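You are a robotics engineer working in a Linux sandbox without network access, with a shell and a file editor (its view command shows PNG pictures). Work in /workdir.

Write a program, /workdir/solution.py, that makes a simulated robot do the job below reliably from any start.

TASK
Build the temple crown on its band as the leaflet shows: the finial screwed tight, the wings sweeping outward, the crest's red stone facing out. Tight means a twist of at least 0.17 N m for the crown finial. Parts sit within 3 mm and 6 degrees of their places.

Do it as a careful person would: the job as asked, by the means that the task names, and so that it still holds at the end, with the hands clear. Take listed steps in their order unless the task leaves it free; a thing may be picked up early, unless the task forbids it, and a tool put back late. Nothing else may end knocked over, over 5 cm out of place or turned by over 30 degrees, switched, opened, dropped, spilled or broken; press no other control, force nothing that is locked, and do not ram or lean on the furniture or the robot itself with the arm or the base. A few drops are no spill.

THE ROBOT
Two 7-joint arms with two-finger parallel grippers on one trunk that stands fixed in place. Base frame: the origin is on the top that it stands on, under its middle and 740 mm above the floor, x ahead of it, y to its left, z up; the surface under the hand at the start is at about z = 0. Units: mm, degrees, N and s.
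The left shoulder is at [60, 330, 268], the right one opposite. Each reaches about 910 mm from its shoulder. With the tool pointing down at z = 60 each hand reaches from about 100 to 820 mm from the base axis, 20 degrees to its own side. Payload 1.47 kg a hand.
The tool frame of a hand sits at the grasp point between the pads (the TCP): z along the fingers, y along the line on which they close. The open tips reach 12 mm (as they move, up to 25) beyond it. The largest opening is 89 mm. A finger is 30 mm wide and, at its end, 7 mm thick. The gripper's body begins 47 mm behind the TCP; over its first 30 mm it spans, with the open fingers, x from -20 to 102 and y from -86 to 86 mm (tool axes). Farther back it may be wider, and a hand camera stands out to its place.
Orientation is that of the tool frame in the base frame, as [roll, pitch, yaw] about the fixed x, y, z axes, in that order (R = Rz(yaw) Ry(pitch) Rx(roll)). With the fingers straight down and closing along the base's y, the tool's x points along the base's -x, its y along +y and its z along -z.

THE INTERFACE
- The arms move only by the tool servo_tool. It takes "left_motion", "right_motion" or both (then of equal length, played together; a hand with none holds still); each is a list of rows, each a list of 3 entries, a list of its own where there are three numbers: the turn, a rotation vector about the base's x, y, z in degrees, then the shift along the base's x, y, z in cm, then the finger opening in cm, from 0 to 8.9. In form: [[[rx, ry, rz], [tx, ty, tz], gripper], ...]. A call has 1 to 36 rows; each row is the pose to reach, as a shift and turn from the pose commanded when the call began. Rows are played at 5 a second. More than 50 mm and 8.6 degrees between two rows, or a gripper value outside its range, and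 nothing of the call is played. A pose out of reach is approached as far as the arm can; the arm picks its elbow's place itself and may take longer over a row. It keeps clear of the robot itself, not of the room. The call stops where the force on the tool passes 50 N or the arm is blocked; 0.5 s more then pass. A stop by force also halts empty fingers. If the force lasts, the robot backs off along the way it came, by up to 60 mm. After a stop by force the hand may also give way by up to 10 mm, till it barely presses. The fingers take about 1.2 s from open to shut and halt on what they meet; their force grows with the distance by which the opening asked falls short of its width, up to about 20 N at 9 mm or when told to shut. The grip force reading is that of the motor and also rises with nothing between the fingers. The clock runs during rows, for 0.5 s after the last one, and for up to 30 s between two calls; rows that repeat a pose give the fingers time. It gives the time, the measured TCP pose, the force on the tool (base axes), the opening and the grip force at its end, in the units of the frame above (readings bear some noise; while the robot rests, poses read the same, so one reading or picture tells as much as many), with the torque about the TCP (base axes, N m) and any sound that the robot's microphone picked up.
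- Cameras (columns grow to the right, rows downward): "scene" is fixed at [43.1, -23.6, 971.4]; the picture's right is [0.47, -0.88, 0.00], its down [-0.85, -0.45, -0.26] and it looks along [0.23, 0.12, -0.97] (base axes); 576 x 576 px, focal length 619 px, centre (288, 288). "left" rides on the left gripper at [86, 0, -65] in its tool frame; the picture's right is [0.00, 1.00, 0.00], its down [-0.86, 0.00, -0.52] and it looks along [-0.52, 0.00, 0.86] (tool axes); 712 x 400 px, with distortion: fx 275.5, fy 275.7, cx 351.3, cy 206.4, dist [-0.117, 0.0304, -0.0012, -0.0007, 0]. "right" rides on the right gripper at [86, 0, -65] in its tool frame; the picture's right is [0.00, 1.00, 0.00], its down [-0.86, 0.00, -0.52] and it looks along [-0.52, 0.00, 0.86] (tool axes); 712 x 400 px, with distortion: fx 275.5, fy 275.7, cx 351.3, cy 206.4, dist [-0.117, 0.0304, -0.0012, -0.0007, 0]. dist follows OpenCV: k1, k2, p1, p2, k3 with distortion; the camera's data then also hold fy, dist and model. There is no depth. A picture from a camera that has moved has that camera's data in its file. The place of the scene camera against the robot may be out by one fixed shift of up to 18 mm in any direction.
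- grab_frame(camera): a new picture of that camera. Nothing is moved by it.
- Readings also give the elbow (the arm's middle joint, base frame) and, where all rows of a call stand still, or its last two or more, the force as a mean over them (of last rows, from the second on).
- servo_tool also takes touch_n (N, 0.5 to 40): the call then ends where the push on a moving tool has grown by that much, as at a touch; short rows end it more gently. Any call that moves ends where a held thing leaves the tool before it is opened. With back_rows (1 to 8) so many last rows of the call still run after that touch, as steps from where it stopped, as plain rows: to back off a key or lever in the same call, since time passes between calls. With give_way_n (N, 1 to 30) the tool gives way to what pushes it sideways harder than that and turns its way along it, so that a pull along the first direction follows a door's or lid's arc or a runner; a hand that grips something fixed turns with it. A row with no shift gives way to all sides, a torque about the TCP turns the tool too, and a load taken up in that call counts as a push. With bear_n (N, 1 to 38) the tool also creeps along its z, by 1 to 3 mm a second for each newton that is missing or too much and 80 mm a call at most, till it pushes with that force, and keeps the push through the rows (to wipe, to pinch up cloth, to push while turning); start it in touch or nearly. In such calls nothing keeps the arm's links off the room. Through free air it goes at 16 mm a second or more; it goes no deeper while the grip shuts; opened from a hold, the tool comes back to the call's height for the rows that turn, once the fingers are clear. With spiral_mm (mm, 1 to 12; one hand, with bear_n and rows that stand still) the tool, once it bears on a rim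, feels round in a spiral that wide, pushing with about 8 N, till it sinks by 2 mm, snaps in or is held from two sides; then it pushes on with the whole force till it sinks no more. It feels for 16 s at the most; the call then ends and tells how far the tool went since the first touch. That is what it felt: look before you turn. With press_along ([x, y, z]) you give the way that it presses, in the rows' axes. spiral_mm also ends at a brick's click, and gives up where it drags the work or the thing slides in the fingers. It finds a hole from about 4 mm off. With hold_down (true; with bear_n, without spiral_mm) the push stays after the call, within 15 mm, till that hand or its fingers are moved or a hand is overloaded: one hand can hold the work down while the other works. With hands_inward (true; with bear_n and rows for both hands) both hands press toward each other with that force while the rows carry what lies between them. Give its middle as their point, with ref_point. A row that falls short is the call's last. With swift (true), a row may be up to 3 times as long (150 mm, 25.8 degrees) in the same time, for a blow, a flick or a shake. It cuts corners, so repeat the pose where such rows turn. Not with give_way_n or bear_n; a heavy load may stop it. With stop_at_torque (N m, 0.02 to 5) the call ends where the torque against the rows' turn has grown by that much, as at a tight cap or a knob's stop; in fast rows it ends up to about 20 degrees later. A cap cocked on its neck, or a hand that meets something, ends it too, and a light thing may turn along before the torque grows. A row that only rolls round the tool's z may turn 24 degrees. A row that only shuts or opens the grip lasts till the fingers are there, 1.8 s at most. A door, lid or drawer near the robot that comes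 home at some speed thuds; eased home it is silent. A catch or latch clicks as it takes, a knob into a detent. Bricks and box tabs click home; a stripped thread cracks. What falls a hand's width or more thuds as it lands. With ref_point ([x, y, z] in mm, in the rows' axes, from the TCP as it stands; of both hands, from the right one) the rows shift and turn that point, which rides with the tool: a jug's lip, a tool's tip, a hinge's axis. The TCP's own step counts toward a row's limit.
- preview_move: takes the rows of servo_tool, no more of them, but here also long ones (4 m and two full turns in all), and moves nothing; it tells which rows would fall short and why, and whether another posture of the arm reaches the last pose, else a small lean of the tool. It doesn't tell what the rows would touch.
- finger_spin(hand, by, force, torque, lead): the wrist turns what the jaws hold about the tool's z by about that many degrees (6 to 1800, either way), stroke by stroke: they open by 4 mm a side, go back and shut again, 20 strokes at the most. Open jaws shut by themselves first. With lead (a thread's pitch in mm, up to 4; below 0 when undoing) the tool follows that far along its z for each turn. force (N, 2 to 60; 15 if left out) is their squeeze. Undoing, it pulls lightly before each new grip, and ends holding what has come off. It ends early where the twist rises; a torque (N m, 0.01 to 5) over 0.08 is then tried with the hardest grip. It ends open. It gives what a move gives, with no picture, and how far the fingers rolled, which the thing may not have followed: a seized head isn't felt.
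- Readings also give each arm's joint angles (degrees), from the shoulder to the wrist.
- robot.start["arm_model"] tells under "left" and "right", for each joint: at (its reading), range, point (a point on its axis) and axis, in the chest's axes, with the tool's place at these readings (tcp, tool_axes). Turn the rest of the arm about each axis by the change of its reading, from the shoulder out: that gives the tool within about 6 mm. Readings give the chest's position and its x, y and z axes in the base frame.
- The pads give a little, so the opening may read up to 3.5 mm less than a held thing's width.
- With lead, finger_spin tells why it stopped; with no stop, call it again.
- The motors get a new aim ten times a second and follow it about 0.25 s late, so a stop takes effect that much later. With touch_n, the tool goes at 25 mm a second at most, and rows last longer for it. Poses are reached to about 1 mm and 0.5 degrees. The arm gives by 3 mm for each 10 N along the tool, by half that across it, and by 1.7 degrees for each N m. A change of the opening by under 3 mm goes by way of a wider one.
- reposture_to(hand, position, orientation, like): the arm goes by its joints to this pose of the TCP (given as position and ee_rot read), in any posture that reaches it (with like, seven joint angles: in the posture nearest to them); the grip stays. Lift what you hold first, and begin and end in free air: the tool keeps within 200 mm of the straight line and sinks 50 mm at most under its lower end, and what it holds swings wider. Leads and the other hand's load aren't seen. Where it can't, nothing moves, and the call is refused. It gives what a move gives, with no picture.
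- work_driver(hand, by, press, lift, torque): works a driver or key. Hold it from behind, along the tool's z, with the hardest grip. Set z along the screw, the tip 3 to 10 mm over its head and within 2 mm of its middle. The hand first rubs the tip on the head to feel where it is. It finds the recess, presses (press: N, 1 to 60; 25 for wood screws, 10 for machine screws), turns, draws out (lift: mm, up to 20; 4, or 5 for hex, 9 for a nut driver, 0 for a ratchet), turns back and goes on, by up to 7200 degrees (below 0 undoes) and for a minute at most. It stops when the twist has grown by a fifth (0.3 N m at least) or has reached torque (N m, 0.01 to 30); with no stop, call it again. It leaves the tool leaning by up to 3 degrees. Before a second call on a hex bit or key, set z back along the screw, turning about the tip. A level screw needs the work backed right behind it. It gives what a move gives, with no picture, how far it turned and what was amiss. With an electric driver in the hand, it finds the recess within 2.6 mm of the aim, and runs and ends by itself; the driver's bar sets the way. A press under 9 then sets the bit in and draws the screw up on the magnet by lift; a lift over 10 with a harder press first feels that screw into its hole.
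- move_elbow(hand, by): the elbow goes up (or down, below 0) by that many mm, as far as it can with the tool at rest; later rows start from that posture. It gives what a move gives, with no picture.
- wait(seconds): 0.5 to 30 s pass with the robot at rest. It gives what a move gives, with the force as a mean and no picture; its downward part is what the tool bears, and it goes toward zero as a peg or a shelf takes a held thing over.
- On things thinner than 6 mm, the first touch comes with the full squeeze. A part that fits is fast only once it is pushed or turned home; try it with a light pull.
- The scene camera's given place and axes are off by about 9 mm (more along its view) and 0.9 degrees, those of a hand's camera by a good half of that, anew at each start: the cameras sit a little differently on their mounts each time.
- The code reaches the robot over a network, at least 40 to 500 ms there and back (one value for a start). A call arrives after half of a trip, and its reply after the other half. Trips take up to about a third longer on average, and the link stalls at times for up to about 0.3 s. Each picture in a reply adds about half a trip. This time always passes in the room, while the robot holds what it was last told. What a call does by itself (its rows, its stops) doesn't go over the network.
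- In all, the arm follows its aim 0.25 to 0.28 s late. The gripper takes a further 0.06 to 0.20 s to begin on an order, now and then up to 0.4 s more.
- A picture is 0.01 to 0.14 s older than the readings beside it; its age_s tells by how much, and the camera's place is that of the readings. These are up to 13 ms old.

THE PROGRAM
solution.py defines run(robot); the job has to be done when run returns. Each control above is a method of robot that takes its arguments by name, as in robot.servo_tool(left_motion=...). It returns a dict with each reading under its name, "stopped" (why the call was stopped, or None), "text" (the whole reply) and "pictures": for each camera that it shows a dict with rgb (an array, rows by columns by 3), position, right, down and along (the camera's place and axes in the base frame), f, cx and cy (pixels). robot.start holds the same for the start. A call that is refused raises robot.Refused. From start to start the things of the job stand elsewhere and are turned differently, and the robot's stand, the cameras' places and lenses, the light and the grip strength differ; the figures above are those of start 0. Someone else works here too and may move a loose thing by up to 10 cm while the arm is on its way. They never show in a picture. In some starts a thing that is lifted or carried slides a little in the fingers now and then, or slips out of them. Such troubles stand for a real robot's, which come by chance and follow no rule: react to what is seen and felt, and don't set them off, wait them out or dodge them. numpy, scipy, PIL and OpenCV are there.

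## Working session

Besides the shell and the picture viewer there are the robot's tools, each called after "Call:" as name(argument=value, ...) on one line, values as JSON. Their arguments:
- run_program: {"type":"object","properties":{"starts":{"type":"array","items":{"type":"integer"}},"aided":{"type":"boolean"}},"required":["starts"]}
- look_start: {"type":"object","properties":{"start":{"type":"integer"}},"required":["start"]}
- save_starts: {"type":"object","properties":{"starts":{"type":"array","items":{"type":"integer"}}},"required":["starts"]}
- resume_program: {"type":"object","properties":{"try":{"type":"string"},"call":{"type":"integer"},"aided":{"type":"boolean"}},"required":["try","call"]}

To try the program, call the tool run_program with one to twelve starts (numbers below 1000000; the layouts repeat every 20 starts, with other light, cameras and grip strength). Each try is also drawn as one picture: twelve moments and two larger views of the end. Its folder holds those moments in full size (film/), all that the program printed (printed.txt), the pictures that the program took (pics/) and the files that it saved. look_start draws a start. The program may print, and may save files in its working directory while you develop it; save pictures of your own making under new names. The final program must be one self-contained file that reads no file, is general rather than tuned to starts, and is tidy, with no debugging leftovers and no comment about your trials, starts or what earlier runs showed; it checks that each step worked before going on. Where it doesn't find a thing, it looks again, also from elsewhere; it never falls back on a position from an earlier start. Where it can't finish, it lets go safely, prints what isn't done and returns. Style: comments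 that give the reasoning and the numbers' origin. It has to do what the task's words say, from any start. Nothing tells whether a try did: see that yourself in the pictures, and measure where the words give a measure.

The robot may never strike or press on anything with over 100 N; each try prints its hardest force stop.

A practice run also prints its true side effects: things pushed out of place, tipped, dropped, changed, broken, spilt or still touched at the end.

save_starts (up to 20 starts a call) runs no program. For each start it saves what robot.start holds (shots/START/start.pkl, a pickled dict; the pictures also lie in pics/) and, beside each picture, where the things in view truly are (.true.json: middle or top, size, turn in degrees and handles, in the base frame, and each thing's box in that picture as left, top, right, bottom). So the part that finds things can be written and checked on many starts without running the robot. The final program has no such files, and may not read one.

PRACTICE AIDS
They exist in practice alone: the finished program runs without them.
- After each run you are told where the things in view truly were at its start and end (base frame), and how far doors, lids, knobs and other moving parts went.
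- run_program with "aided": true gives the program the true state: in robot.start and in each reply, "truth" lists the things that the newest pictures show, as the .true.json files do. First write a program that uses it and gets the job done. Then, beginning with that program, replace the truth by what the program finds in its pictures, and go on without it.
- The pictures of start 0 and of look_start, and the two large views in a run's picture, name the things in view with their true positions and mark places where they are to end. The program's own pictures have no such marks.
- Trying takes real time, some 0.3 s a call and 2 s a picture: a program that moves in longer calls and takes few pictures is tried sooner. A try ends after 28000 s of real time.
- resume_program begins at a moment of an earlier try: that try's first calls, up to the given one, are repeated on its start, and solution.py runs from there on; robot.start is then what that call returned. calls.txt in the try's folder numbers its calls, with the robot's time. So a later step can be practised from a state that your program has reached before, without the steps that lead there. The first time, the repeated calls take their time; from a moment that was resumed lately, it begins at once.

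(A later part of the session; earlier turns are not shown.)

```bash
cd /workdir && cat dev/src/70_table*
```

```text
# --------------------------------------------------------------------------- what is on the table

FOUND = 0.42  # the share of a thing's edges that has to show: 0.5 to 0.8 do on the thing itself, under 0.4 elsewhere
PART_DOUBT, BAND_DOUBT = (3, 3, 3, 8, 8, 8), (3, 3, 0, 0, 0, 3)


class Table:
    """Where the board, the band and the parts are, as the hand cameras have last shown them."""

    def __init__(self, robot, arms):
        self.robot, self.arms = robot, arms
        self.board = self.band = None
        self.mounted = []  # the steps that are done
        self.loose = []  # the other parts, as far as they were found
        self.holders = []  # (part, pose) of each plate that was seen standing in its holder
        self.scene = None  # the scene camera's view when everything was last accounted for
        self.surveys = 0

    def floors(self):
        """What a fingertip may touch: the table, the board and the band's bed."""
        return [solid.at(self.board.pose) for solid in FLOORS] + [BED.at(self.band.pose)]

    def surroundings(self):
        return [solid.at(self.board.pose) for solid in SURROUNDINGS] if self.board else []

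    def things(self, without=None):
        return [solid for thing in [self.band] + self.loose if thing is not without for solid in thing.solids()]

    def solids(self, without=None):
        """Everything else, which a hand has to keep off."""
        return self.surroundings() + [HOLDER.at(pose) for _, pose in self.holders] + self.things(without)

    def park(self):
        for arm in self.arms:
            arm.park(self.surroundings())

    def views_from(self, arm, aims):
        """Pictures for aims of (target, heading, tilt, distance). The other arm makes way first."""
        if arm.part:
            return []  # the part would be in the way
        arm.partner.park(self.surroundings())
        views = [arm.look_at(np.array(target, float), *way, self.surroundings()) for target, *way in aims]
        return [view for view in views if view]

    def overviews(self):
        """Each arm looks over its half of the table, and at every new survey from a little elsewhere."""
        turn = (0, 30, -30)[self.surveys % 3]
        self.surveys += 1
        return [view for arm in self.arms for view in self.views_from(arm, [
            ([x, y * arm.outward, 0], turn - heading * arm.outward, tilt, 360)
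            for x, y, heading, tilt in ((290, 290, 0, 25), (290, 70, 0, 25), (240, 150, 130, 10))])]

    def orbit(self, arm, target, turns=(-110, 0, 110)):
        """Pictures from round the target; the turns count from the far side as the arm's shoulder sees it."""
        beyond = heading_of(target - arm.shoulder)
        distance = 235 + 40 * (len(self.mounted) > 2 and target[2] > 60)  # the finial makes the crown taller
        return self.views_from(arm, [(target, beyond + turn, -5, distance) for turn in turns])

    def glance(self):
        self.park()
        return View(self.robot.grab_frame(camera="scene")["pictures"]["scene"])

    def changed_spots(self):
        """Where the scene camera shows something new on or beside the board, the largest patch first."""
        now = self.glance()
        # That camera's given place is some 20 mm out; where it seems to show the board tells by how much.
        board = search(BOARD, [(spread(self.board.pose, grid(50, 50, 2)), [now])], (5, 5, 10, 0, 0, 1))
        area = grid(260, 400, 2) + [-50, 0, BOARD_TOP + 10]
        before, after = (cv2.GaussianBlur(view.colours(now.project(moved(board.pose, area))), (0, 0), 1.5)
                         for view in (self.scene, now))
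        changed = np.linalg.norm(after - before, axis=2) > 8 + 0.12 * (after + before).mean(axis=2)
        count, labels = cv2.connectedComponents(cv2.dilate(changed.astype(np.uint8), np.ones((4, 4))))
        patches = sorted((area[changed & (labels == label)] for label in range(1, count)), key=len, reverse=True)
        return [moved(self.board.pose, patch.mean(axis=0))[0] for patch in patches[:4] if len(patch) > 30]

    def survey(self):
        """Finds everything afresh."""
        views = self.overviews()
        if self.band and self.refit_band(views):
            views += self.orbit(self.nearest_arm(place(self.band.pose)), place(self.band.pose) + Z * 70)
        else:
            views += self.find_band(views)
        # From above the plates are seen edge-on; their faces show from before and behind the board.
        middle = moved(self.board.pose, np.array([-45, -200, 45]))[0]
        views += self.views_from(self.nearest_arm(middle), [(middle, 0, -15, 270), (middle, 165, -10, 250)])
        self.find_parts(views)
        self.park()

    def nearest_arm(self, point):
        return min(self.arms, key=lambda arm: np.linalg.norm(arm.shoulder - point))

    def find_band(self, overviews):
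        """Finds board and band and, by them, how the cameras really sit on the hands. Returns the new pictures."""

        def roughly(shape, middles, half, step):
            # Until the cameras are calibrated their pictures disagree by several pixels, so each stands alone.
            found = max((search(shape, [(spread(shifted(middle), grid(half, half, step)), [view]) for middle in middles],
                                (5, 5, 10, 0, 0, 1), tries=2) for view in overviews), key=lambda thing: thing.support)
            if found.support < FOUND:
                raise Trouble(f"the {shape.name} is not to be seen")
            return Thing(shape, shifted(place(found.pose) * [1, 1, 0]), (15, 15, 0, 0, 0, 1))

        self.board = board = self.board or roughly(BOARD, grid(40, 240, 40).reshape(-1, 3) + X * 320, 20, 4)
        band = roughly(band_shape(self.mounted, False), grid(180, 300, 60).reshape(-1, 3) + place(board.pose), 30, 3)
        orbits = [view for arm in self.arms[::-1]
                  for view in self.orbit(arm, place(band.pose) + Z * 70, (-140, -70, 0, 70, 140))]
        views = overviews + orbits
        fit([band, board], views, (24, 16, 12, 8, 5, 3, 2), calibrate=self.arms)
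        shape = band_shape(self.mounted)
        band = search(shape, [(pose[None], orbits[::2]) for pose in band.pose @ all_round(120)], BAND_DOUBT, tries=2)
        # The sockets look nearly the same after half a turn; the stone on the crest's socket tells the front.
        side = stone_side(band.pose, SOCKET_STONE, 7, orbits, band.solids())
        band = Thing(shape, band.pose @ FLIP if side < 0 else band.pose, BAND_DOUBT)
        fit([band, board], views, (3, 2, 1.5, 1.5), calibrate=self.arms)
        if band.support < FOUND or abs(side) < 0.05:
            raise Trouble("the band does not show clearly")
        self.band = band
        return orbits

    def refit_band(self, views, others=()):
        """Follows a small shift of the band. False if it is no longer there."""
        band = Thing(band_shape(self.mounted), self.band.pose, BAND_DOUBT)
        fit([band], views, (5, 3, 2, 1.5), others=others)
        if band.support > FOUND:
            self.band = band
        return band.support > FOUND

    def rested(self, part, postures, spots):
        """For each posture, the part's poses with its middle over the spots, let down on whatever is there."""
        spots = spots.reshape(-1, 3) * [1, 1, 0]
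        cells = spots.mean(axis=0) + grid(*np.ptp(spots[:, :2], axis=0) / 2 + 70, 2)
        heights = np.zeros(cells.shape[:2])
        for solid in (self.floors() + [HOLDER.at(pose) for _, pose in self.holders]
                      + [solid.at(self.band.pose) for solid in [DRUM] + SOCKET_BODIES]):
            inside = solid.distance(cells + Z * solid.middle[2]) < 0
            heights[inside] = np.maximum(heights[inside], solid.middle[2] + solid.half[2])
        results = []
        for posture in postures:
            points = moved(posture, part.points - part.middle)
            under = np.rint((spots[:, None, :2] + points[:, :2] - cells[0, 0, :2]) / 2).astype(int)
            poses = spread(posture @ shifted(-part.middle), spots)
            poses[:, 2, 3] += (heights[under[..., 0], under[..., 1]] - points[:, 2]).max(axis=1)
            if part.in_holder(posture):
                poses[:, 2, 3] = BOARD_TOP + HOLDER_FLOOR
            results.append(poses)
        return results

    def find_parts(self, views):
        """Looks for every part not on the band yet: where it last was, then standing anywhere, then fallen."""
        missing, earlier, spots = [part for part, _ in STEPS[len(self.mounted):]], self.loose, []
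        self.loose = []

        def accept(thing, seen_in, needed):
            if thing.support > needed and self.add(thing, seen_in):
                missing.remove(thing.shape)
                return True
            return False

        if thing := self.find_at_seat(views):
            self.loose.append(thing)
            missing.pop(0)
        # A fallen part can look a little like a standing one, so from afar only a good fit counts.
        for thing in earlier:
            if thing.shape in missing and thing.pose[2, 2] > 0.9:
                accept(self.best_fit(thing.shape, [thing.pose[None]], views), views, FOUND + 0.1)
        tiles = moved(self.board.pose, grid(199.5, 285, 57).reshape(-1, 3) - 55 * X)  # the board and the mat before it
        for part in list(missing):
            thing = self.best_fit(part, [poses for tile in tiles
                                         for poses in self.rested(part, part.standing(), grid(27, 27, 3) + tile)], views)
            if not accept(thing, views, FOUND + 0.1):
                spots.append(thing.middle)
        if missing and self.scene:
            spots = self.changed_spots() + [thing.middle for thing in earlier if thing.shape in missing] + spots
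        while missing and spots:
            spot = spots[0] * [1, 1, 0] + Z * 25
            spots = [other for other in spots if np.linalg.norm((other - spot)[:2]) > 20]
            near = self.orbit(arm := self.nearest_arm(spot), spot, (-135, -45, 45, 135))
            if len(near) < 4:
                near += self.orbit(arm.partner, spot, (-90, 0, 90))
            for part in list(missing) * bool(near):
                accept(self.best_fit(part, self.rested(part, part.tumbled(), grid(24, 24, 3) + spot), near, 60),
                       near, FOUND)

    def best_fit(self, part, guesses, views, tries=6):
        others = self.things()
        near = functools.cache(lambda *spot: best_views(views, np.array(spot), [], 6))
        guesses = [(poses, near(*moved(poses[len(poses) // 2], part.middle)[0].round(-1))) for poses in guesses]
        return search(part, guesses, PART_DOUBT, others, tries)

    def add(self, thing, views):
        """Lists the thing as loose, unless it is a known thing over again or its stone does not show."""
        part, others = thing.shape, self.things()
        if clearance(thing.middle[None], others)[0] < 3:
            return False
        if part is CREST:
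            side = stone_side(thing.pose, CREST_STONE, 9, views, others)
            if abs(side) < 0.02:
                return False
            thing.pose = thing.pose @ FLIP if side < 0 else thing.pose
        if not part.flat:  # of all its spins, the one that has its y level
            axis = thing.pose[:3, 2]
            thing.pose = shifted(place(thing.pose)) @ turned(Z * heading_of(axis)) @ turned(Y * angle_between(axis, Z))
        self.loose.append(thing)
        if part.in_holder(thing.pose) and all(apart(thing.pose, pose)[0] > 20 for _, pose in self.holders):
            self.holders.append((part, shifted(place(thing.pose)) @ turned(Z * heading_of(thing.pose[:3, 0]))))
        return True

    def find_at_seat(self, views):
        """The part of the next step if it is on the band at or a little above its seat, else None."""
        part, seat = STEPS[len(self.mounted)]
        others = [solid for solid in self.band.solids() if solid.half[0] > 3]  # the rod is inside the part
        seat = self.band.pose @ seat
        # A plate has play in its socket, and can lean by 3 degrees.
        guesses = [spread(seat @ turned(X * lean), np.outer(np.arange(0, 12, 1.5), Z))
                   for lean in ((0, 2.5, -2.5) if part.flat else (0,))]
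        near = best_views(views, moved(seat, part.middle)[0] + Z * 20, [], 6)
        thing = search(part, [(poses, near) for poses in guesses], (1, 1, 3, 3, 3, 3), others, axes=seat)
        return thing if thing.support > FOUND else None

    def rests(self, part):
        """Poses in which the part could be left: those standing, and those lying. Both keep to roomy places."""
        spots = moved(self.board.pose, grid(80, 200, 20).reshape(-1, 3) + Z * (BOARD_TOP + 15))
        room = clearance(spots[:, None], self.solids()[len(SURROUNDINGS):] + self.floors()[2:], far=120.0)
        first = spots[np.argmax(room)]
        spots = np.array([first, spots[np.argmax(room * (np.linalg.norm(spots - first, axis=1) > 100))]])
        if not part.flat:
            return [np.vstack(self.rested(part, postures, spots))
                    for postures in (part.standing(), all_round(8, turned(Y * 90)))]
        holders = [pose @ turn for kind, pose in self.holders for turn in (np.eye(4), FLIP)
                   if (kind is FAN) == (part is FAN)  # the fan's tab is wider than the others
                   and all(np.linalg.norm(thing.middle - place(pose)) > 52 for thing in self.loose)]
        return [np.reshape(holders, (-1, 4, 4)),
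                np.vstack(self.rested(part, [*all_round(6, turned(X * 90)), *all_round(6, turned(-X * 90))], spots))]
```

```bash
cd /workdir && head -c 29000 dev/src/80_job*
```

```text
# --------------------------------------------------------------------------- the job

TRIES = 8  # for each step
TIGHT = 0.25  # N m: the 0.17 asked for, and a margin for the wrist sensor's noise of about 0.05

Plan = collections.namedtuple("Plan", "score arm thing spin grips grip")


def backed(tool, distance):
    """The tool's pose after it has slid upward in the plane of its pads."""
    return shifted(unit(Z - tool[:3, 1] * tool[2, 1]) * distance) @ tool


class Builder:
    """Carries the parts to their seats."""

    def __init__(self, robot):
        self.arms = left, right = Arm(robot, "left"), Arm(robot, "right")
        left.partner, right.partner = right, left
        self.table = Table(robot, (right, left))

    def options(self, arm, thing, grips, goals):
        """A plan for each of the grips with which the arm can pick the thing up and bring it to one of the goals."""
        spins, solids, floors = thing.shape.spins, self.table.solids(without=thing), self.table.floors()

        def merits(tools, usable, *openings):
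            # The hand comes from above, so its fingers must be within 30 degrees of level with each other.
            usable = usable & (np.abs(tools[..., 2, 1]) < 0.5)
            result = np.full(usable.shape, -np.inf)
            result[usable] = arm.merit(tools[usable], hand_points(*openings), solids, floors)
            return result - 8 * np.abs(tools[..., 2, 1])

        picks, places = thing.pose @ spins[None] @ grips.poses[:, None], goals[None] @ grips.poses[:, None]
        downward = places[..., 2, 2] < -0.2
        at_pick = merits(picks, (picks[..., 2, 2] < -0.4) & downward.any(axis=1)[:, None], grips.approach, grips.width)
        at_goal = merits(places, downward & np.isfinite(at_pick.max(axis=1))[:, None], grips.width)
        scores = at_pick.max(axis=1) + at_goal.max(axis=1) - grips.costs
        return [Plan(scores[k], arm, thing, spins[np.argmax(at_pick[k])], grips, grips.poses[k])
                for k in np.flatnonzero(np.isfinite(scores))]

    def plan(self, things, goals):
        """The best way to get one of the things to one of the goals with one grip; None if there is none."""
        part = things[0].shape
        for choice in (part.grips, part.pinches) * bool(len(goals)):
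            plans = [plan for arm, thing, grips in itertools.product(self.arms, things, choice)
                     for plan in self.options(arm, thing, grips, goals)]
            if plans:
                return max(plans, key=lambda plan: plan.score)
        return None

    def pick(self, plan):
        _, arm, thing, spin, grips, grip = plan
        part, table = thing.shape, self.table
        tool = thing.pose @ spin @ grip
        lift = moved(thing.pose, part.points)[:, 2].max() + 8 - moved(tool, hand_points(grips.width))[:, 2].min()
        arm.travel(raised(backed(tool, 12), lift), table.surroundings())
        # It may have been moved since it was last seen.
        seen = Thing(part, thing.pose, (2, 2, 0.1, 0.3, 0.3, 2))
        fit([seen], [arm.look()], (4, 3, 2, 1.5), others=table.things(without=thing))
        if seen.support < (0.25 if part.flat else FOUND):
            raise Trouble(f"the {part.name} is no longer where it was")
        tool = seen.pose @ spin @ grip
        arm.set_opening(grips.approach)
        arm.settle(raised(backed(tool, 12), lift))
        arm.play(straight(arm.pose, backed(tool, 12), 10) + [backed(tool, 6)], touch_n=6)
        if not arm.stopped:
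            arm.settle(backed(tool, 4))
            arm.glide(tool, touch_n=6)
        if place(arm.pose)[2] > place(tool)[2] + 3:
            arm.missed.append(tool)
            raise Trouble(f"the hand met something on its way down to the {part.name}")
        arm.settle(tool, 0.4)
        arm.part, arm.grips, arm.held = part, grips, inverse(arm.pose) @ seen.pose @ spin
        arm.held[1, 3] = inverse(grip)[1, 3]  # the fingers centre it
        arm.set_opening(0)
        if not (arm.holds() and -4 < arm.width - grips.width < 3):  # the pads give by up to 3.5 mm
            self.release(arm)
            raise Trouble(f"the fingers did not close properly on the {part.name}")
        table.loose.remove(thing)
        arm.glide(raised(arm.pose, 25), 6)
        if arm.stopped or not arm.holds():
            raise Trouble(f"the {part.name} did not come up with the hand")

    def measure_hold(self, arm, views):
        """Finds the part between the fingers. It can only have slid and swivelled in the plane of the pads."""
        part, tool = arm.part, arm.pose
        pads = tool @ shifted(Z * (fingertip(arm.grips.width) - 8))
        slides = grid(24, 24, 2)[..., [0, 2, 1]] @ tool[:3, :3].T
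        guesses = [(spread(nudged(tool @ arm.held, pads, np.r_[0, 0, 0, Y * swivel]), slides), views)
                   for swivel in range(-63, 64, 7)]
        slid = search(part, guesses, (3, 0.5, 3, 1, 5, 1), tries=6, axes=pads)
        # The pick gave its place more exactly than a search can, so it has slid only if that fits clearly better.
        seen = Thing(part, tool @ arm.held, (0.4, 0.2, 0.4, 0.5, 1.5, 0.5), pads)
        fit([seen], views, (3, 2, 1.5))
        if seen.support < 0.85 * slid.support:
            seen = slid
        if seen.support < 0.3:
            raise Trouble(f"the {part.name} does not show clearly in the hand")
        arm.held = inverse(tool) @ seen.pose

    def show(self, arm, turn):
        """A hand's own camera cannot tell depth and sees some plates edge-on, so the other hand's camera looks too."""
        part, around, toward = arm.part, self.table.surroundings(), arm.partner.outward
        # The other hand is to see a plate's face, and a turned part between the fingers.
        ways = list(itertools.product((60, 0, 120), (0, 180), (0, 25, -25)))
        poses = np.array([shifted([330, -y * toward, 230]) @ turned(Z * (side + skew + 90 * (not part.flat)))
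                          for y, side, skew in ways])
        tools = poses @ inverse(arm.held)
        merits = arm.merit(tools, hand_points(arm.width), around) + 4 * tools[:, 1, 2] * toward
        best = np.argmax(merits - np.abs(np.array(ways)[:, 2]) / 25 - np.arange(len(ways)) / 20)
        arm.travel(tools[best], around)
        view = arm.partner.look_at(moved(poses[best], Z * 20)[0], 90 * toward + ways[best][2] + turn, -45, 200, around)
        views = [arm.look()] * (arm.grips.width > PLATE) + [view] * (view is not None)
        arm.partner.park(around)
        if not views or not arm.holds():
            raise Trouble(f"the {part.name} is not to be seen in the hand")
        self.measure_hold(arm, views)

    def bring(self, arm, goals, height, turn=0):
        """Brings the held part to a height above the goal that suits its real hold best. Returns that goal's number."""
        table = self.table
        self.show(arm, turn)
        tools = goals @ inverse(arm.held)
        # A light touch of the fingers does no harm, since the part goes down by feel.
        merits = arm.merit(tools, hand_points(arm.width), table.solids(), table.floors(), slack=2.5)
        best = np.argmax(merits - 8 * np.abs(tools[:, 2, 1]))
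        if not np.isfinite(merits[best]):
            raise Trouble(f"there is no room for the hand as it holds the {arm.part.name}")
        arm.travel(raised(tools[best], height), table.surroundings())
        return best

    def insert(self, arm, goal, depth):
        """Lowers the part to its goal by touch. For the last `depth` mm it runs in a slot or on the rod."""
        part, tool = arm.part, goal @ inverse(arm.held)

        def height():
            return place(arm.pose)[2] - place(tool)[2]

        arm.glide(raised(tool, depth + 4), 10, touch_n=5)
        if arm.stopped:
            raise Trouble(f"the {part.name} met something above its place")
        arm.settle(raised(tool, depth + 3))
        arm.glide(raised(tool, max(depth - 8, -4)), 2, touch_n=4)
        if depth and height() > depth - 2.2 and arm.holds():
            arm.rows(still(0, 2), bear_n=8, spiral_mm=3, press_along=[0, 0, -1])
            if height() > depth - 2.8:
                raise Trouble(f"the {part.name} did not go in")
        if depth > 8 and height() > 0.5 and arm.holds():
            arm.glide(raised(arm.pose, -height() - 4), 4, touch_n=7)
        # A tier that the fingers keep just off its seat slides down the rod by itself.
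        if not -3.3 < height() < (3 if part.flat else 10) or not arm.holds():
            raise Trouble(f"the {part.name} did not come to rest at its place")

    def release(self, arm):
        arm.part = None
        arm.set_opening(arm.grips.release)
        arm.glide(backed(arm.pose, 30), 10, touch_n=8)

    def seat(self, arm, seats):
        """Puts the held part on the band, in one of the equivalent seats."""
        table = self.table
        depth = (SOCKET_TOP if arm.part.flat else ROD_TOP) - seats[0, 2, 3]
        for turn in (0, 20, -20):
            try:
                best = self.bring(arm, table.band.pose @ seats, depth + 25, turn)
                if not table.refit_band([arm.look()], arm.load_solids()) and not turn:
                    table.find_band(table.overviews())
                    raise Trouble("the band did not show where it had been")
                self.insert(arm, table.band.pose @ seats[best], depth)
                return self.release(arm)
            except Trouble:
                if turn < 0 or not arm.holds():
                    raise

    def put_down(self, arm, rests):
        depths = [HOLDER.high[2] * arm.part.in_holder(rest) for rest in rests]
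        best = self.bring(arm, rests, 40)
        self.insert(arm, rests[best], depths[best])
        self.release(arm)

    def tighten(self, finial):
        """Screws the finial down from straight above, with the fingers centred on the rod. Returns the arm."""
        table, grips = self.table, FINIAL.grips[0]
        tools = raised(table.band.pose, place(finial.pose)[2]) @ all_round(24, grips.poses[0])
        points, solids = hand_points(grips.approach), table.solids(without=finial)
        table.park()
        # The wrist needs room to roll both ways.
        merits = [arm.merit(tools, points, solids) - np.abs(arm.chain.solve(tools)[0][:, 6]) / 30 for arm in self.arms]
        which, best = np.unravel_index(np.argmax(merits), np.shape(merits))
        arm, tool = self.arms[which], tools[best]
        arm.travel(raised(tool, 60), table.surroundings())
        if not table.refit_band([arm.look()], finial.solids()):
            raise Trouble("the band is no longer where it was")
        tool[:2, 3] = place(table.band.pose)[:2]
        arm.set_opening(grips.approach)
        arm.glide(raised(tool, 3), 10, touch_n=5)
        if arm.stopped:
            raise Trouble("the hand met something on its way down to the finial")
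        arm.settle(tool)
        for _ in range(6):  # one call lasts for about a third of the thread
            arm.call("finger_spin", hand=arm.side, by=1800, force=15, torque=TIGHT, lead=THREAD_PITCH)
            if arm.stopped:
                break
        tight = "torque asked for" in str(arm.stopped)
        arm.set_opening(grips.approach)
        arm.glide(raised(arm.pose, 45), 10, touch_n=8)
        if not tight:
            raise Trouble("the finial did not come tight")
        return arm

    def check_seat(self, arm):
        """Looks at the part just put on the band, and lists it as loose there."""
        table = self.table
        part, _ = STEPS[len(table.mounted)]
        views = table.orbit(arm, place(table.band.pose) + Z * 70)
        thing = table.find_at_seat(views) if table.refit_band(views) else None
        if thing is None:
            raise Trouble(f"the {part.name} is not to be seen on the band")
        table.loose = [other for other in table.loose if apart(other.pose, thing.pose)[0] > 15] + [thing]

    def seated(self, part, seat, above=0):
        """The loose thing that is within 2.5 mm and 5 degrees of the seat, or up to so much higher; else None."""
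        for thing in self.table.loose:
            offset = inverse(self.table.band.pose @ seat) @ thing.pose
            distance = np.linalg.norm(place(offset) - Z * np.clip(offset[2, 3], 0, above))
            angle = np.linalg.norm(turn_of(offset)) if part.flat else angle_between(offset[:3, 2], Z)
            if thing.shape is part and distance < 2.5 and angle < 5:
                return thing
        return None

    def step(self, part, seat):
        """One try at a step, from what the table was last seen to hold."""
        table, thread = self.table, THREAD_LENGTH * (part is FINIAL)
        if not self.seated(part, seat, 1.2 * thread):
            things = [thing for thing in table.loose if thing.shape is part]
            if not things:
                raise Trouble(f"the {part.name} is not to be seen")
            table.park()
            if len(table.loose) + len(table.mounted) == len(STEPS):
                table.scene = table.glance()
            seats = raised(seat, thread) @ (all_round(2) if part is FAN else part.spins)  # the fan has no front
            plan = self.plan(things, table.band.pose @ seats)
            if plan is None:
                self.detour(things, table.band.pose @ seats)
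                raise Trouble(f"the {part.name} had to be put down for a new grip")
            self.pick(plan)
            self.seat(plan.arm, seats)
            self.check_seat(plan.arm)
        if thread and (finial := self.seated(part, seat, 1.2 * thread)):
            self.check_seat(self.tighten(finial))
        thing = self.seated(part, seat)
        if thing is None:
            raise Trouble(f"the {part.name} is not at its place")
        table.loose.remove(thing)
        table.mounted.append((part, seat))
        table.band.shape = band_shape(table.mounted)

    def detour(self, things, goals):
        """No one grip takes the part from where it is to its seat, so it goes to a rest that brings it nearer."""
        part = things[0].shape
        for rests in self.table.rests(part):
            rests = np.reshape([rest @ spin for rest in rests if self.plan([Thing(part, rest)], goals)
                                for spin in part.spins], (-1, 4, 4))
            if plan := self.plan(things, rests):
                self.pick(plan)
                return self.put_down(plan.arm, rests)
            goals = np.vstack([goals, rests])
        raise Trouble(f"no hand can get the {part.name} to its place")

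    def clear_hands(self):
        """Puts down whatever is still held, standing if possible, and parks both arms."""
        for arm in self.arms:
            for rests in self.table.rests(arm.part) if arm.holds() else []:
                try:
                    if arm.holds() and len(rests):
                        self.put_down(arm, np.vstack([rest @ arm.part.spins for rest in rests]))
                except Trouble as trouble:
                    print(f"putting down: {trouble}")
            if arm.holds():
                raise Trouble(f"the {arm.part.name} is still in the hand")
            arm.part = None
        for arm in self.arms:
            arm.park(self.table.surroundings())
            arm.set_opening(FULL_OPENING)

    def build(self):
        known = False
        for part, seat in STEPS:
            for tries_left in range(TRIES - 1, -1, -1):
                try:
                    if not known:
                        self.clear_hands()
                        self.table.survey()
                    self.step(part, seat)
                    known = True
                    break
                except Trouble as trouble:
                    known = False
                    print(f"{part.name}: {trouble}")
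                    if not tries_left:
                        return


def run(robot):
    builder = Builder(robot)
    builder.build()
    builder.clear_hands()
    left = [part.name for part, _ in STEPS[len(builder.table.mounted):]]
    print("Not done: " + ", ".join(left) if left else "The crown is built.")
```

```bash
cd /workdir && cat dev/trace.py dev/off.py; ls dev runs | head -120; cat dev/p1.py dev/v11.py
```

```text
# ---- dev tracing
import pickle, builtins, time, traceback
np.set_printoptions(precision=1, suppress=True, linewidth=220)
_LOG = open("log.txt", "w"); _S = dict(truth={}, n=0, clock=0, views=[])
def log(*a): builtins.print("%3d %5.0f %4.0f" % (_S['n'], _S['clock'], time.process_time()), *a, file=_LOG, flush=True)
def print(*a): builtins.print(*a); log("PRINT", *a)
_N = {'large tier': 'large crown tier', 'medium tier': 'medium crown tier', 'small tier': 'small crown tier', 'finial': 'crown finial', 'fan': 'round crown fan', 'wing': 'crown wing', 'crest': 'leaf crest', 'band': 'bedded crown band'}
def _desc(t):
    c = moved(t.pose, t.shape.middle if t.shape.name != 'band' else Z * 85)[0]; s = "%s %s tilt %.0f yaw %.0f sup %.2f" % (t.shape.name, c, angle_between(t.pose[:3, 2], Z), heading_of(t.pose[:3, 0]), t.support)
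    tr = _S['truth'].get(_N.get(t.shape.name))
    if tr:
        q = min(tr, key=lambda q: np.linalg.norm(q['centre'] - c)); s += " | err %s true tilt %s yaw %s" % (c - q['centre'], q.get('tilt', 0), q['yaw'])
    return s
def _wrap(cls, name, after=None, before=None):
    f = getattr(cls, name)
    def g(self, *a, **k):
        if before: before(self, *a, **k)
        try: r = f(self, *a, **k)
        except Trouble as e:
            if not getattr(e, 'said', 0): e.said = 1; log("TROUBLE in", name, e)
            raise
        if after: after(self, r, *a, **k)
        return r
    setattr(cls, name, g)
class _Robot:
    def __init__(s, r): s.r = r; s.start = r.start; s.Refused = r.Refused; s.note(r.start)
    def note(s, rep):
        T = {}
        for t in rep.get('truth') or []: T.setdefault(t['name'], []).append(t)
        _S['truth'].update(T); _S['clock'] = rep.get('clock', _S['clock'])
    def __getattr__(s, name):
        def f(**k):
            try: rep = getattr(s.r, name)(**k)
            except s.Refused as e: log('    REFUSED', name, str(e)[:200], {a: np.array(b) for a, b in k.items() if 'motion' not in a}); raise
            _S['n'] += 1; s.note(rep); tx = rep['text']
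            opts = {a: b for a, b in k.items() if 'motion' not in a}
            if name == 'preview_move':
                if 'short' in tx: log('    preview', tx[:200])
            elif name == 'reposture_to' and not rep['stopped']:
                d = np.array(rep[k['hand'] + '_joint angles']) - k['like']
                if np.abs(d[[1, 3, 5]]).max() > 12 or abs(d[6]) > 40: log('    POSTURE', k['hand'], np.array(k['like']).round(), 'got', rep[k['hand'] + '_joint angles'], np.array(k['position']))
            elif name not in ('grab_frame', 'move_elbow'):
                h = k.get('hand') or ('left' if 'left_motion' in k else 'right')
                extra = [l.replace('the force on the tool changed by as much as was asked; the commanded pose is now the measured one', 'touch') for l in tx.splitlines() if not l.startswith(('left_', 'right_', 'clock', 'chest', 'truth')) and l.strip() and 'joints allow' not in l]
                if rep['stopped'] or name == 'finger_spin' or 'spiral_mm' in k or any(w in tx for w in ('reach', 'sound', 'heard', 'short')):
                    log("   ", name, h, opts, np.array(rep[h + '_position']), 'w', rep[h + '_width'], 'F', rep[h + '_contact_force'], '|', ' / '.join(extra)[:420])
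            return rep
        return f
def _keep(arm, v):
    if v is not None and not hasattr(v, 'k'):
        v.k = len(_S['views']); _S['views'].append(dict({k: x for k, x in v.picture.items() if k != 'rgb'}, jpg=cv2.imencode('.png', v.picture['rgb'])[1], side=arm.side, tool=v.tool, width=arm.width, hiders=[(s.low, s.high, s.cylinder, s.frame) for s in v.hiders], n=_S['n'], truth=dict(_S['truth']), held=(arm.part.name, arm.held.copy(), arm.grips.width) if arm.part else None, other=(arm.partner.part.name, arm.partner.held.copy(), arm.partner.pose) if arm.partner.part else None))
_wrap(Arm, 'look', _keep)
_wrap(Arm, 'look_at', lambda s, r, *a: r is None and log('no view', s.side, a[:4]))
_wrap(Arm, 'travel', None)
_wrap(Arm, 'route', lambda s, r, goal, solids: len(r) != 1 and log('    route', len(r), s.side, place(s.pose), place(goal), s.reading('joint angles').round(), s.chain.solve(goal[None])[0][0].round()))
_wrap(Table, 'find_band', lambda s, r, v: log(_desc(s.band), 'board', place(s.board.pose), '%.2f' % s.board.support, [np.r_[place(a.mount_error), turn_of(a.mount_error)] for a in s.arms]))
_wrap(Table, 'find_parts', lambda s, r, v: [log('  found', _desc(t)) for t in s.loose], lambda s, v: log('find_parts views', [x.k for x in v]))
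_wrap(Table, 'refit_band', lambda s, r, v, *a: log('  refit', r, [x.k for x in v], _desc(s.band)))
_wrap(Table, 'find_at_seat', lambda s, r, v: log('  at seat', r and (_desc(r), 'off', place(inverse(s.band.pose @ STEPS[len(s.mounted)][1]) @ r.pose))))
def _plan(s, r, things, goals):
    part = things[0].shape
    if traceback.extract_stack(limit=3)[0].name == '<listcomp>' or things[0] not in s.table.loose: return
    if r is None: return log('PLAN none', part.name)
    sc, arm, t, spin, G, g, _ = r; T = t.pose @ spin @ g
    log('PLAN', part.name, arm.side, '%.1f w%.0f' % (sc, G.width), 'grip', place(g), 'z', g[:3, 2].round(2).tolist(), 'x', g[:3, 0].round(2).tolist(), 'tool', place(T), 'heading %.0f' % heading_of(T[:3, 0]), arm.chain.solve(T[None])[0][0].round())
_wrap(Builder, 'plan', _plan)
_wrap(Builder, 'pick', lambda s, r, p: log('  picked w', p.arm.width, 'view', len(_S['views']) - 1))
def _mh(s, r, arm, v):
    d = arm.held @ inverse(_S['held']); t = Thing(arm.part, arm.pose @ arm.held); t.support = _S['last'].support
    log('  held view', v.k, 'foot moved', place(arm.held) - place(_S['held']), 'turn', turn_of(d), _desc(t))
_wrap(Builder, 'measure_hold', _mh, lambda s, arm, v: _S.update(held=arm.held.copy()))
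_search = search
def search(*a, **k): _S['last'] = r = _search(*a, **k); return r
_fit = fit
def fit(things, views, *a, **k):
    _fit(things, views, *a, **k)
    if traceback.extract_stack(limit=2)[0].name == 'pick': log('  hover', _desc(things[0]))
_wrap(Builder, 'insert', lambda s, r, arm, goal, depth: log('  inserted off', place(arm.pose @ arm.held) - place(goal), 'F', arm.reading('contact_force'), arm.reading('joint angles').round()))
for _n in ('seat', 'show', 'choose', 'tighten', 'put_down', 'detour', 'bring', 'check_seat', 'step'): _wrap(Builder, _n)
_run = run
def run(robot):
    _init = Builder.__init__
    def init(s, r): _init(s, r); _S['b'] = s
    Builder.__init__ = init
    try: _run(_Robot(robot))
    except Exception: log(traceback.format_exc()); raise
    finally:
        b = _S['b']; pickle.dump(dict(views=_S['views'], mounts={a.side: a.mount_error for a in b.arms}, band=b.table.band and b.table.band.pose, board=b.table.board and b.table.board.pose), open('trace.pkl', 'wb')); log('END')
# offline helpers
import pickle,glob,time,sys
for f in sorted(glob.glob('/workdir/dev/src/[1-9]*.py')): exec(compile(open(f).read(),f,'exec'))
np.set_printoptions(precision=2,suppress=True,linewidth=200)
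class FA:
    def __init__(s,side): s.side=side; s.mount_error=np.eye(4)
def mkview(p,a,tool,w): return View(p,a,tool,[s.at(tool) for s in PALM[:2]+finger_solids(w)])
def load(run):
    d=pickle.load(open(run+'/data.pkl','rb')); A={h:FA(h) for h in('left','right')}
    V=[mkview(p,A[p['side']],shifted(-p.get('bias',np.zeros(3)))@p['tool'],p['width']) for p in d['views']]
    T={}
    for t in d['truth']: T.setdefault(t['name'],[]).append(t)
    for n,t in d['start'].items():
        if len(T.get(n,[]))<len(t): T[n]=t
    return V,A,T
def draw(v,things,box=None,sc=3,reach=2,others=(),size=None):
    im=cv2.resize(v.picture['rgb'],None,fx=sc,fy=sc,interpolation=cv2.INTER_CUBIC)
    for t in things:
        P,r,o,f=match_edges(t,v,reach,others)
        for u,oo,ff in zip(v.project(P),o,f):
            c=(0,255,0) if ff>.3 and abs(oo)<.7 else (255,255,0) if ff>.3 else (0,128,255)
            cv2.circle(im,tuple(((u+.5)*sc*16-8).astype(int)),14,c,-1,cv2.LINE_AA,4)
    if box is not None:
        c,half=box; u=v.project(np.array(c,float)); d=np.linalg.norm(c-place(v.camera)); h=int(half*275/d*sc)
        im=cv2.getRectSubPix(im,(2*h,2*h),tuple(((u+.5)*sc).astype(float)))
        im=cv2.resize(im,(size or 400,)*2,interpolation=cv2.INTER_AREA if 2*h>(size or 400) else cv2.INTER_CUBIC)
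    return im[::-1,::-1]
def save(n,ims,cols):
    ims=list(ims)
    while len(ims)%cols: ims.append(ims[0]*0)
    cv2.imwrite(f'/workdir/view/{n}.png',np.vstack([np.hstack(ims[i:i+cols]) for i in range(0,len(ims),cols)])[:,:,::-1])
RUNS=[r for r in sorted(glob.glob('/workdir/runs/01[01]_start*')) if not r.endswith('t5')]
def cal(a): return np.r_[place(a.mount_error),turn_of(a.mount_error)]

def calibrated(run):
    V,A,T=load(run); t=T['bedded crown band'][0]; b=T['red work board'][0]
    band=Thing(BAND,shifted([*t['centre'][:2],0])@turned(Z*t['yaw']),(3,3,0,0,0,3)); board=Thing(BOARD,shifted([*b['centre'][:2],0]),(3,3,0,0,0,1))
    fit([band,board],V,(12,8,5,3,2,1.5,1.5),list(A.values())); return V,A,T,band,board
def old(run,name,A):
    p=pickle.load(open(f'/workdir/runs/{run}/{name}.pkl','rb'))
    if 'tools' in p:
        Ts={}
        for h,(t,R) in p['tools'].items(): M=shifted(t); M[:3,:3]=R; Ts[h]=M
        h=min(Ts,key=lambda h:np.linalg.norm(place(Ts[h]@CAMERA_MOUNT)-p['position'])); v=mkview(p,A[h],Ts[h],p['widths'][h]); v.tools=Ts; return v
    C=shifted(p['position']); C[:3,:3]=Rotation.from_matrix(np.array([p['right'],p['down'],p['along']]).T).as_matrix()
    return lambda h: mkview(p,A[h],C@inverse(CAMERA_MOUNT),89)
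def rect(v,o,ex,ey,w,h,res):
    u,vv=np.meshgrid(np.arange(-w/2,w/2,1/res),np.arange(h/2,-h/2,-1/res))
    uv=v.project(np.array(o)+u[...,None]*np.array(ex)+vv[...,None]*np.array(ey)).astype('f4')
    return cv2.remap(v.picture['rgb'],uv[...,0],uv[...,1],cv2.INTER_CUBIC)
def gridim(im,w,h,res,step=10):
    im=im.copy()
    for u in np.arange(-(w//2//step)*step,w/2,step):
        for v in np.arange(-(h//2//step)*step,h/2,step):
            cv2.drawMarker(im,(int(round((u+w/2)*res)),int(round((h/2-v)*res))),(0,255,255) if u and v else (0,255,0),cv2.MARKER_CROSS,5)
    return im

def cal13():
    D={}; C=pickle.load(open('/workdir/dev/cal13.pkl','rb'))
    for r in C:
        V,A,T=load('/workdir/runs/'+r)
        for h in A: A[h].mount_error=C[r][h]
        D[r]=V,A,T
    return D
BAND=band_shape([]); ROUND_BAND=band_shape([],False)
NM={'large crown tier':LARGE,'medium crown tier':MEDIUM,'small crown tier':SMALL,'crown finial':FINIAL,'round crown fan':FAN,'crown wing':WING,'leaf crest':CREST}
def trace(run):
    d=pickle.load(open(f'/workdir/runs/{run}/trace.pkl','rb')); A={h:FA(h) for h in('left','right')}
    for h in A: A[h].mount_error=d['mounts'][h]; A[h].shoulder=np.array([60,330 if h=='left' else -330,268.]); A[h].column=column(52,0,330,*A[h].shoulder[:2])
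    V=[]
    for p in d['views']:
        p['rgb']=cv2.imdecode(p['jpg'],1); v=View(p,A[p['side']],p['tool'],[Solid(*h) for k,h in enumerate(p['hiders']) if not (run<'016' and k in (4,5))]); v.truth=p['truth']; V.append(v)
    tb=Table(list(A.values())); tb.board=Thing(BOARD,d['board']); tb.band=Thing(BAND,d['band']) if d['band'] is not None else None
    return V,tb
def tpose(t):
    p=NM[t['name']]; return shifted(t['centre'])@turned(Z*t['yaw'])@shifted(-p.middle)
dev:
ba.py
base.py
build.sh
cal.pkl
cal13.pkl
chk.py
e1.py
e2.py
e3.py
e4.py
e5.py
e6.py
e7.py
final.py
h2.py
h4.py
m1.py
m2.py
m3.py
m4.py
m5.py
mk.py
off.py
p1.py
s1.py
s2.py
s3.py
src
src_v0
src_v1
t1.py
trace.py
v1.py
v10.py
v11.py
v2.py
v3.py
v4.py
v5.py
v6.py
v7.py
v8.py
v9.py
vis0.py
w1.py
w2.py
x1.py
x2.py
x3.py
x4.py

runs:
002_start1
003_start0
004_start0
005_start0
006_start0
007_start0
008_start12
009_start7
010_start0
010_start15
010_start17
010_start2
011_start1
011_start10
011_start11
011_start12
011_start14
011_start18
011_start19
011_start5
011_start6
011_start8
012_start11
013_start16
013_start3
013_start7
014_start11
015_start12
015_start7
016_start1
016_start16
016_start3
016_start7
017_start7
018_start1
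018_start13
018_start14
018_start21
018_start23
018_start4
018_start8
018_start9
019_start7
exec(open('/workdir/dev/off.py').read())
import json
NAMES={'large crown tier':LARGE,'medium crown tier':MEDIUM,'small crown tier':SMALL,'crown finial':FINIAL,'round crown fan':FAN,'crown wing':WING,'leaf crest':CREST}
class R: pass
def truth(k):
    T={}
    for f in glob.glob(f'shots/{k}/**/*scene*.true.json',recursive=True):
        j=json.load(open(f)); j=j if isinstance(j,list) else j.get('things') or j.get('truth')
        for t in j: T.setdefault(t['name'],[]).append(t)
    return T
def setup(k,bandpose=None):
    r=R(); r.start=pickle.load(open(f'shots/{k}/start.pkl','rb')); b=Builder(r); T=truth(k); tb=b.table
    for a in b.arms:
        g=shifted(a.shoulder*[1,1,0]+[170,440*a.outward,290])@pointing(30*a.outward,0)
        a.reply=dict(a.reply); a.reply[a.side+'_position']=place(g); a.reply[a.side+'_ee_rot']=Rotation.from_matrix(g[:3,:3]).as_euler('xyz',degrees=True); a.reply[a.side+'_joint angles']=a.chain.solve(g[None])[0][0]
    t=T['bedded crown band'][0]; tb.band=Thing(BAND,shifted([*t['centre'][:2],0])@turned(Z*t['yaw']) if bandpose is None else bandpose); tb.board=Thing(BOARD,shifted([*T['red work board'][0]['centre'][:2],0]))
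    for n,p in NAMES.items():
        for t in T[n]:
            P=shifted(t['centre'])@turned(-Y*t.get('tilt',0))@turned(Z*t['yaw']*p.flat)@shifted(-p.middle)
            tb.loose.append(Thing(p,P))
            if p.flat: tb.holders.append((p,P))
    return b
def simulate(b,steps=range(8)):
    tb=b.table; out=''
    for i,(part,seat) in enumerate(STEPS):
        t0=time.time(); p=None
        if i in steps:
          p=(b.options([t for t in tb.loose if t.shape is part],tb.band.pose@raised(seat,7.5*(part is FINIAL))@part.spins)+[None])[0]
          if p is None: out+=' | NONE '+part.name
          else:
            _,arm,th,spin,G,g,_=p; T=th.pose@spin@g
            m1=arm.merit(T[None],hand_points(G.approach,G.width),tb.solids(without=th))[0]; m2=arm.merit(tb.band.pose@raised(seat,7.5*(part is FINIAL))@part.spins@g,hand_points(G.width),tb.solids(without=th)).max()
            out+=' | %s%s t%+.0f %.0f/%.0f %.0fs'%(arm.side[0],'(%.0f,%.0f,%.0f)h%.0f'%(*moved(g,Z*(fingertip(G.width)-11))[0],heading_of(g[:3,0])) if part.flat else '',np.degrees(np.arctan2(g[2,0],-g[2,2])),m1,m2,time.time()-t0)
        tb.loose.remove(p.thing if p else [t for t in tb.loose if t.shape is part][0]); tb.mounted.append((part,seat)); tb.band.shape=band_shape(tb.mounted)
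    return out
if __name__=='__main__':
    for k in range(int(sys.argv[1]),20,2): print('%2d'%k,simulate(setup(k),range(4,8)),flush=True)
exec(open('/workdir/dev/h4.py').read().split("if __name__=='__main__':\n  for")[0])
for r,V,tb,T in list(data())[int(sys.argv[1])::2]:
    t0=time.time(); tb.find_parts(V); out=[]
    for t in tb.loose:
        c=moved(t.pose,t.shape.middle)[0]; q=min(T[[n for n in NM if NM[n] is t.shape][0]],key=lambda q:np.linalg.norm(q['centre']-c))
        out.append('%s %.1f/%.2f%s'%(t.shape.name[:3],np.linalg.norm(c-q['centre']),t.support,' y%.0f'%heading_of(t.pose[:3,0]) if t.shape is CREST else ''))
    print(r[4:],len(tb.loose),'%.0fs'%(time.time()-t0),' | '.join(out),flush=True)
```

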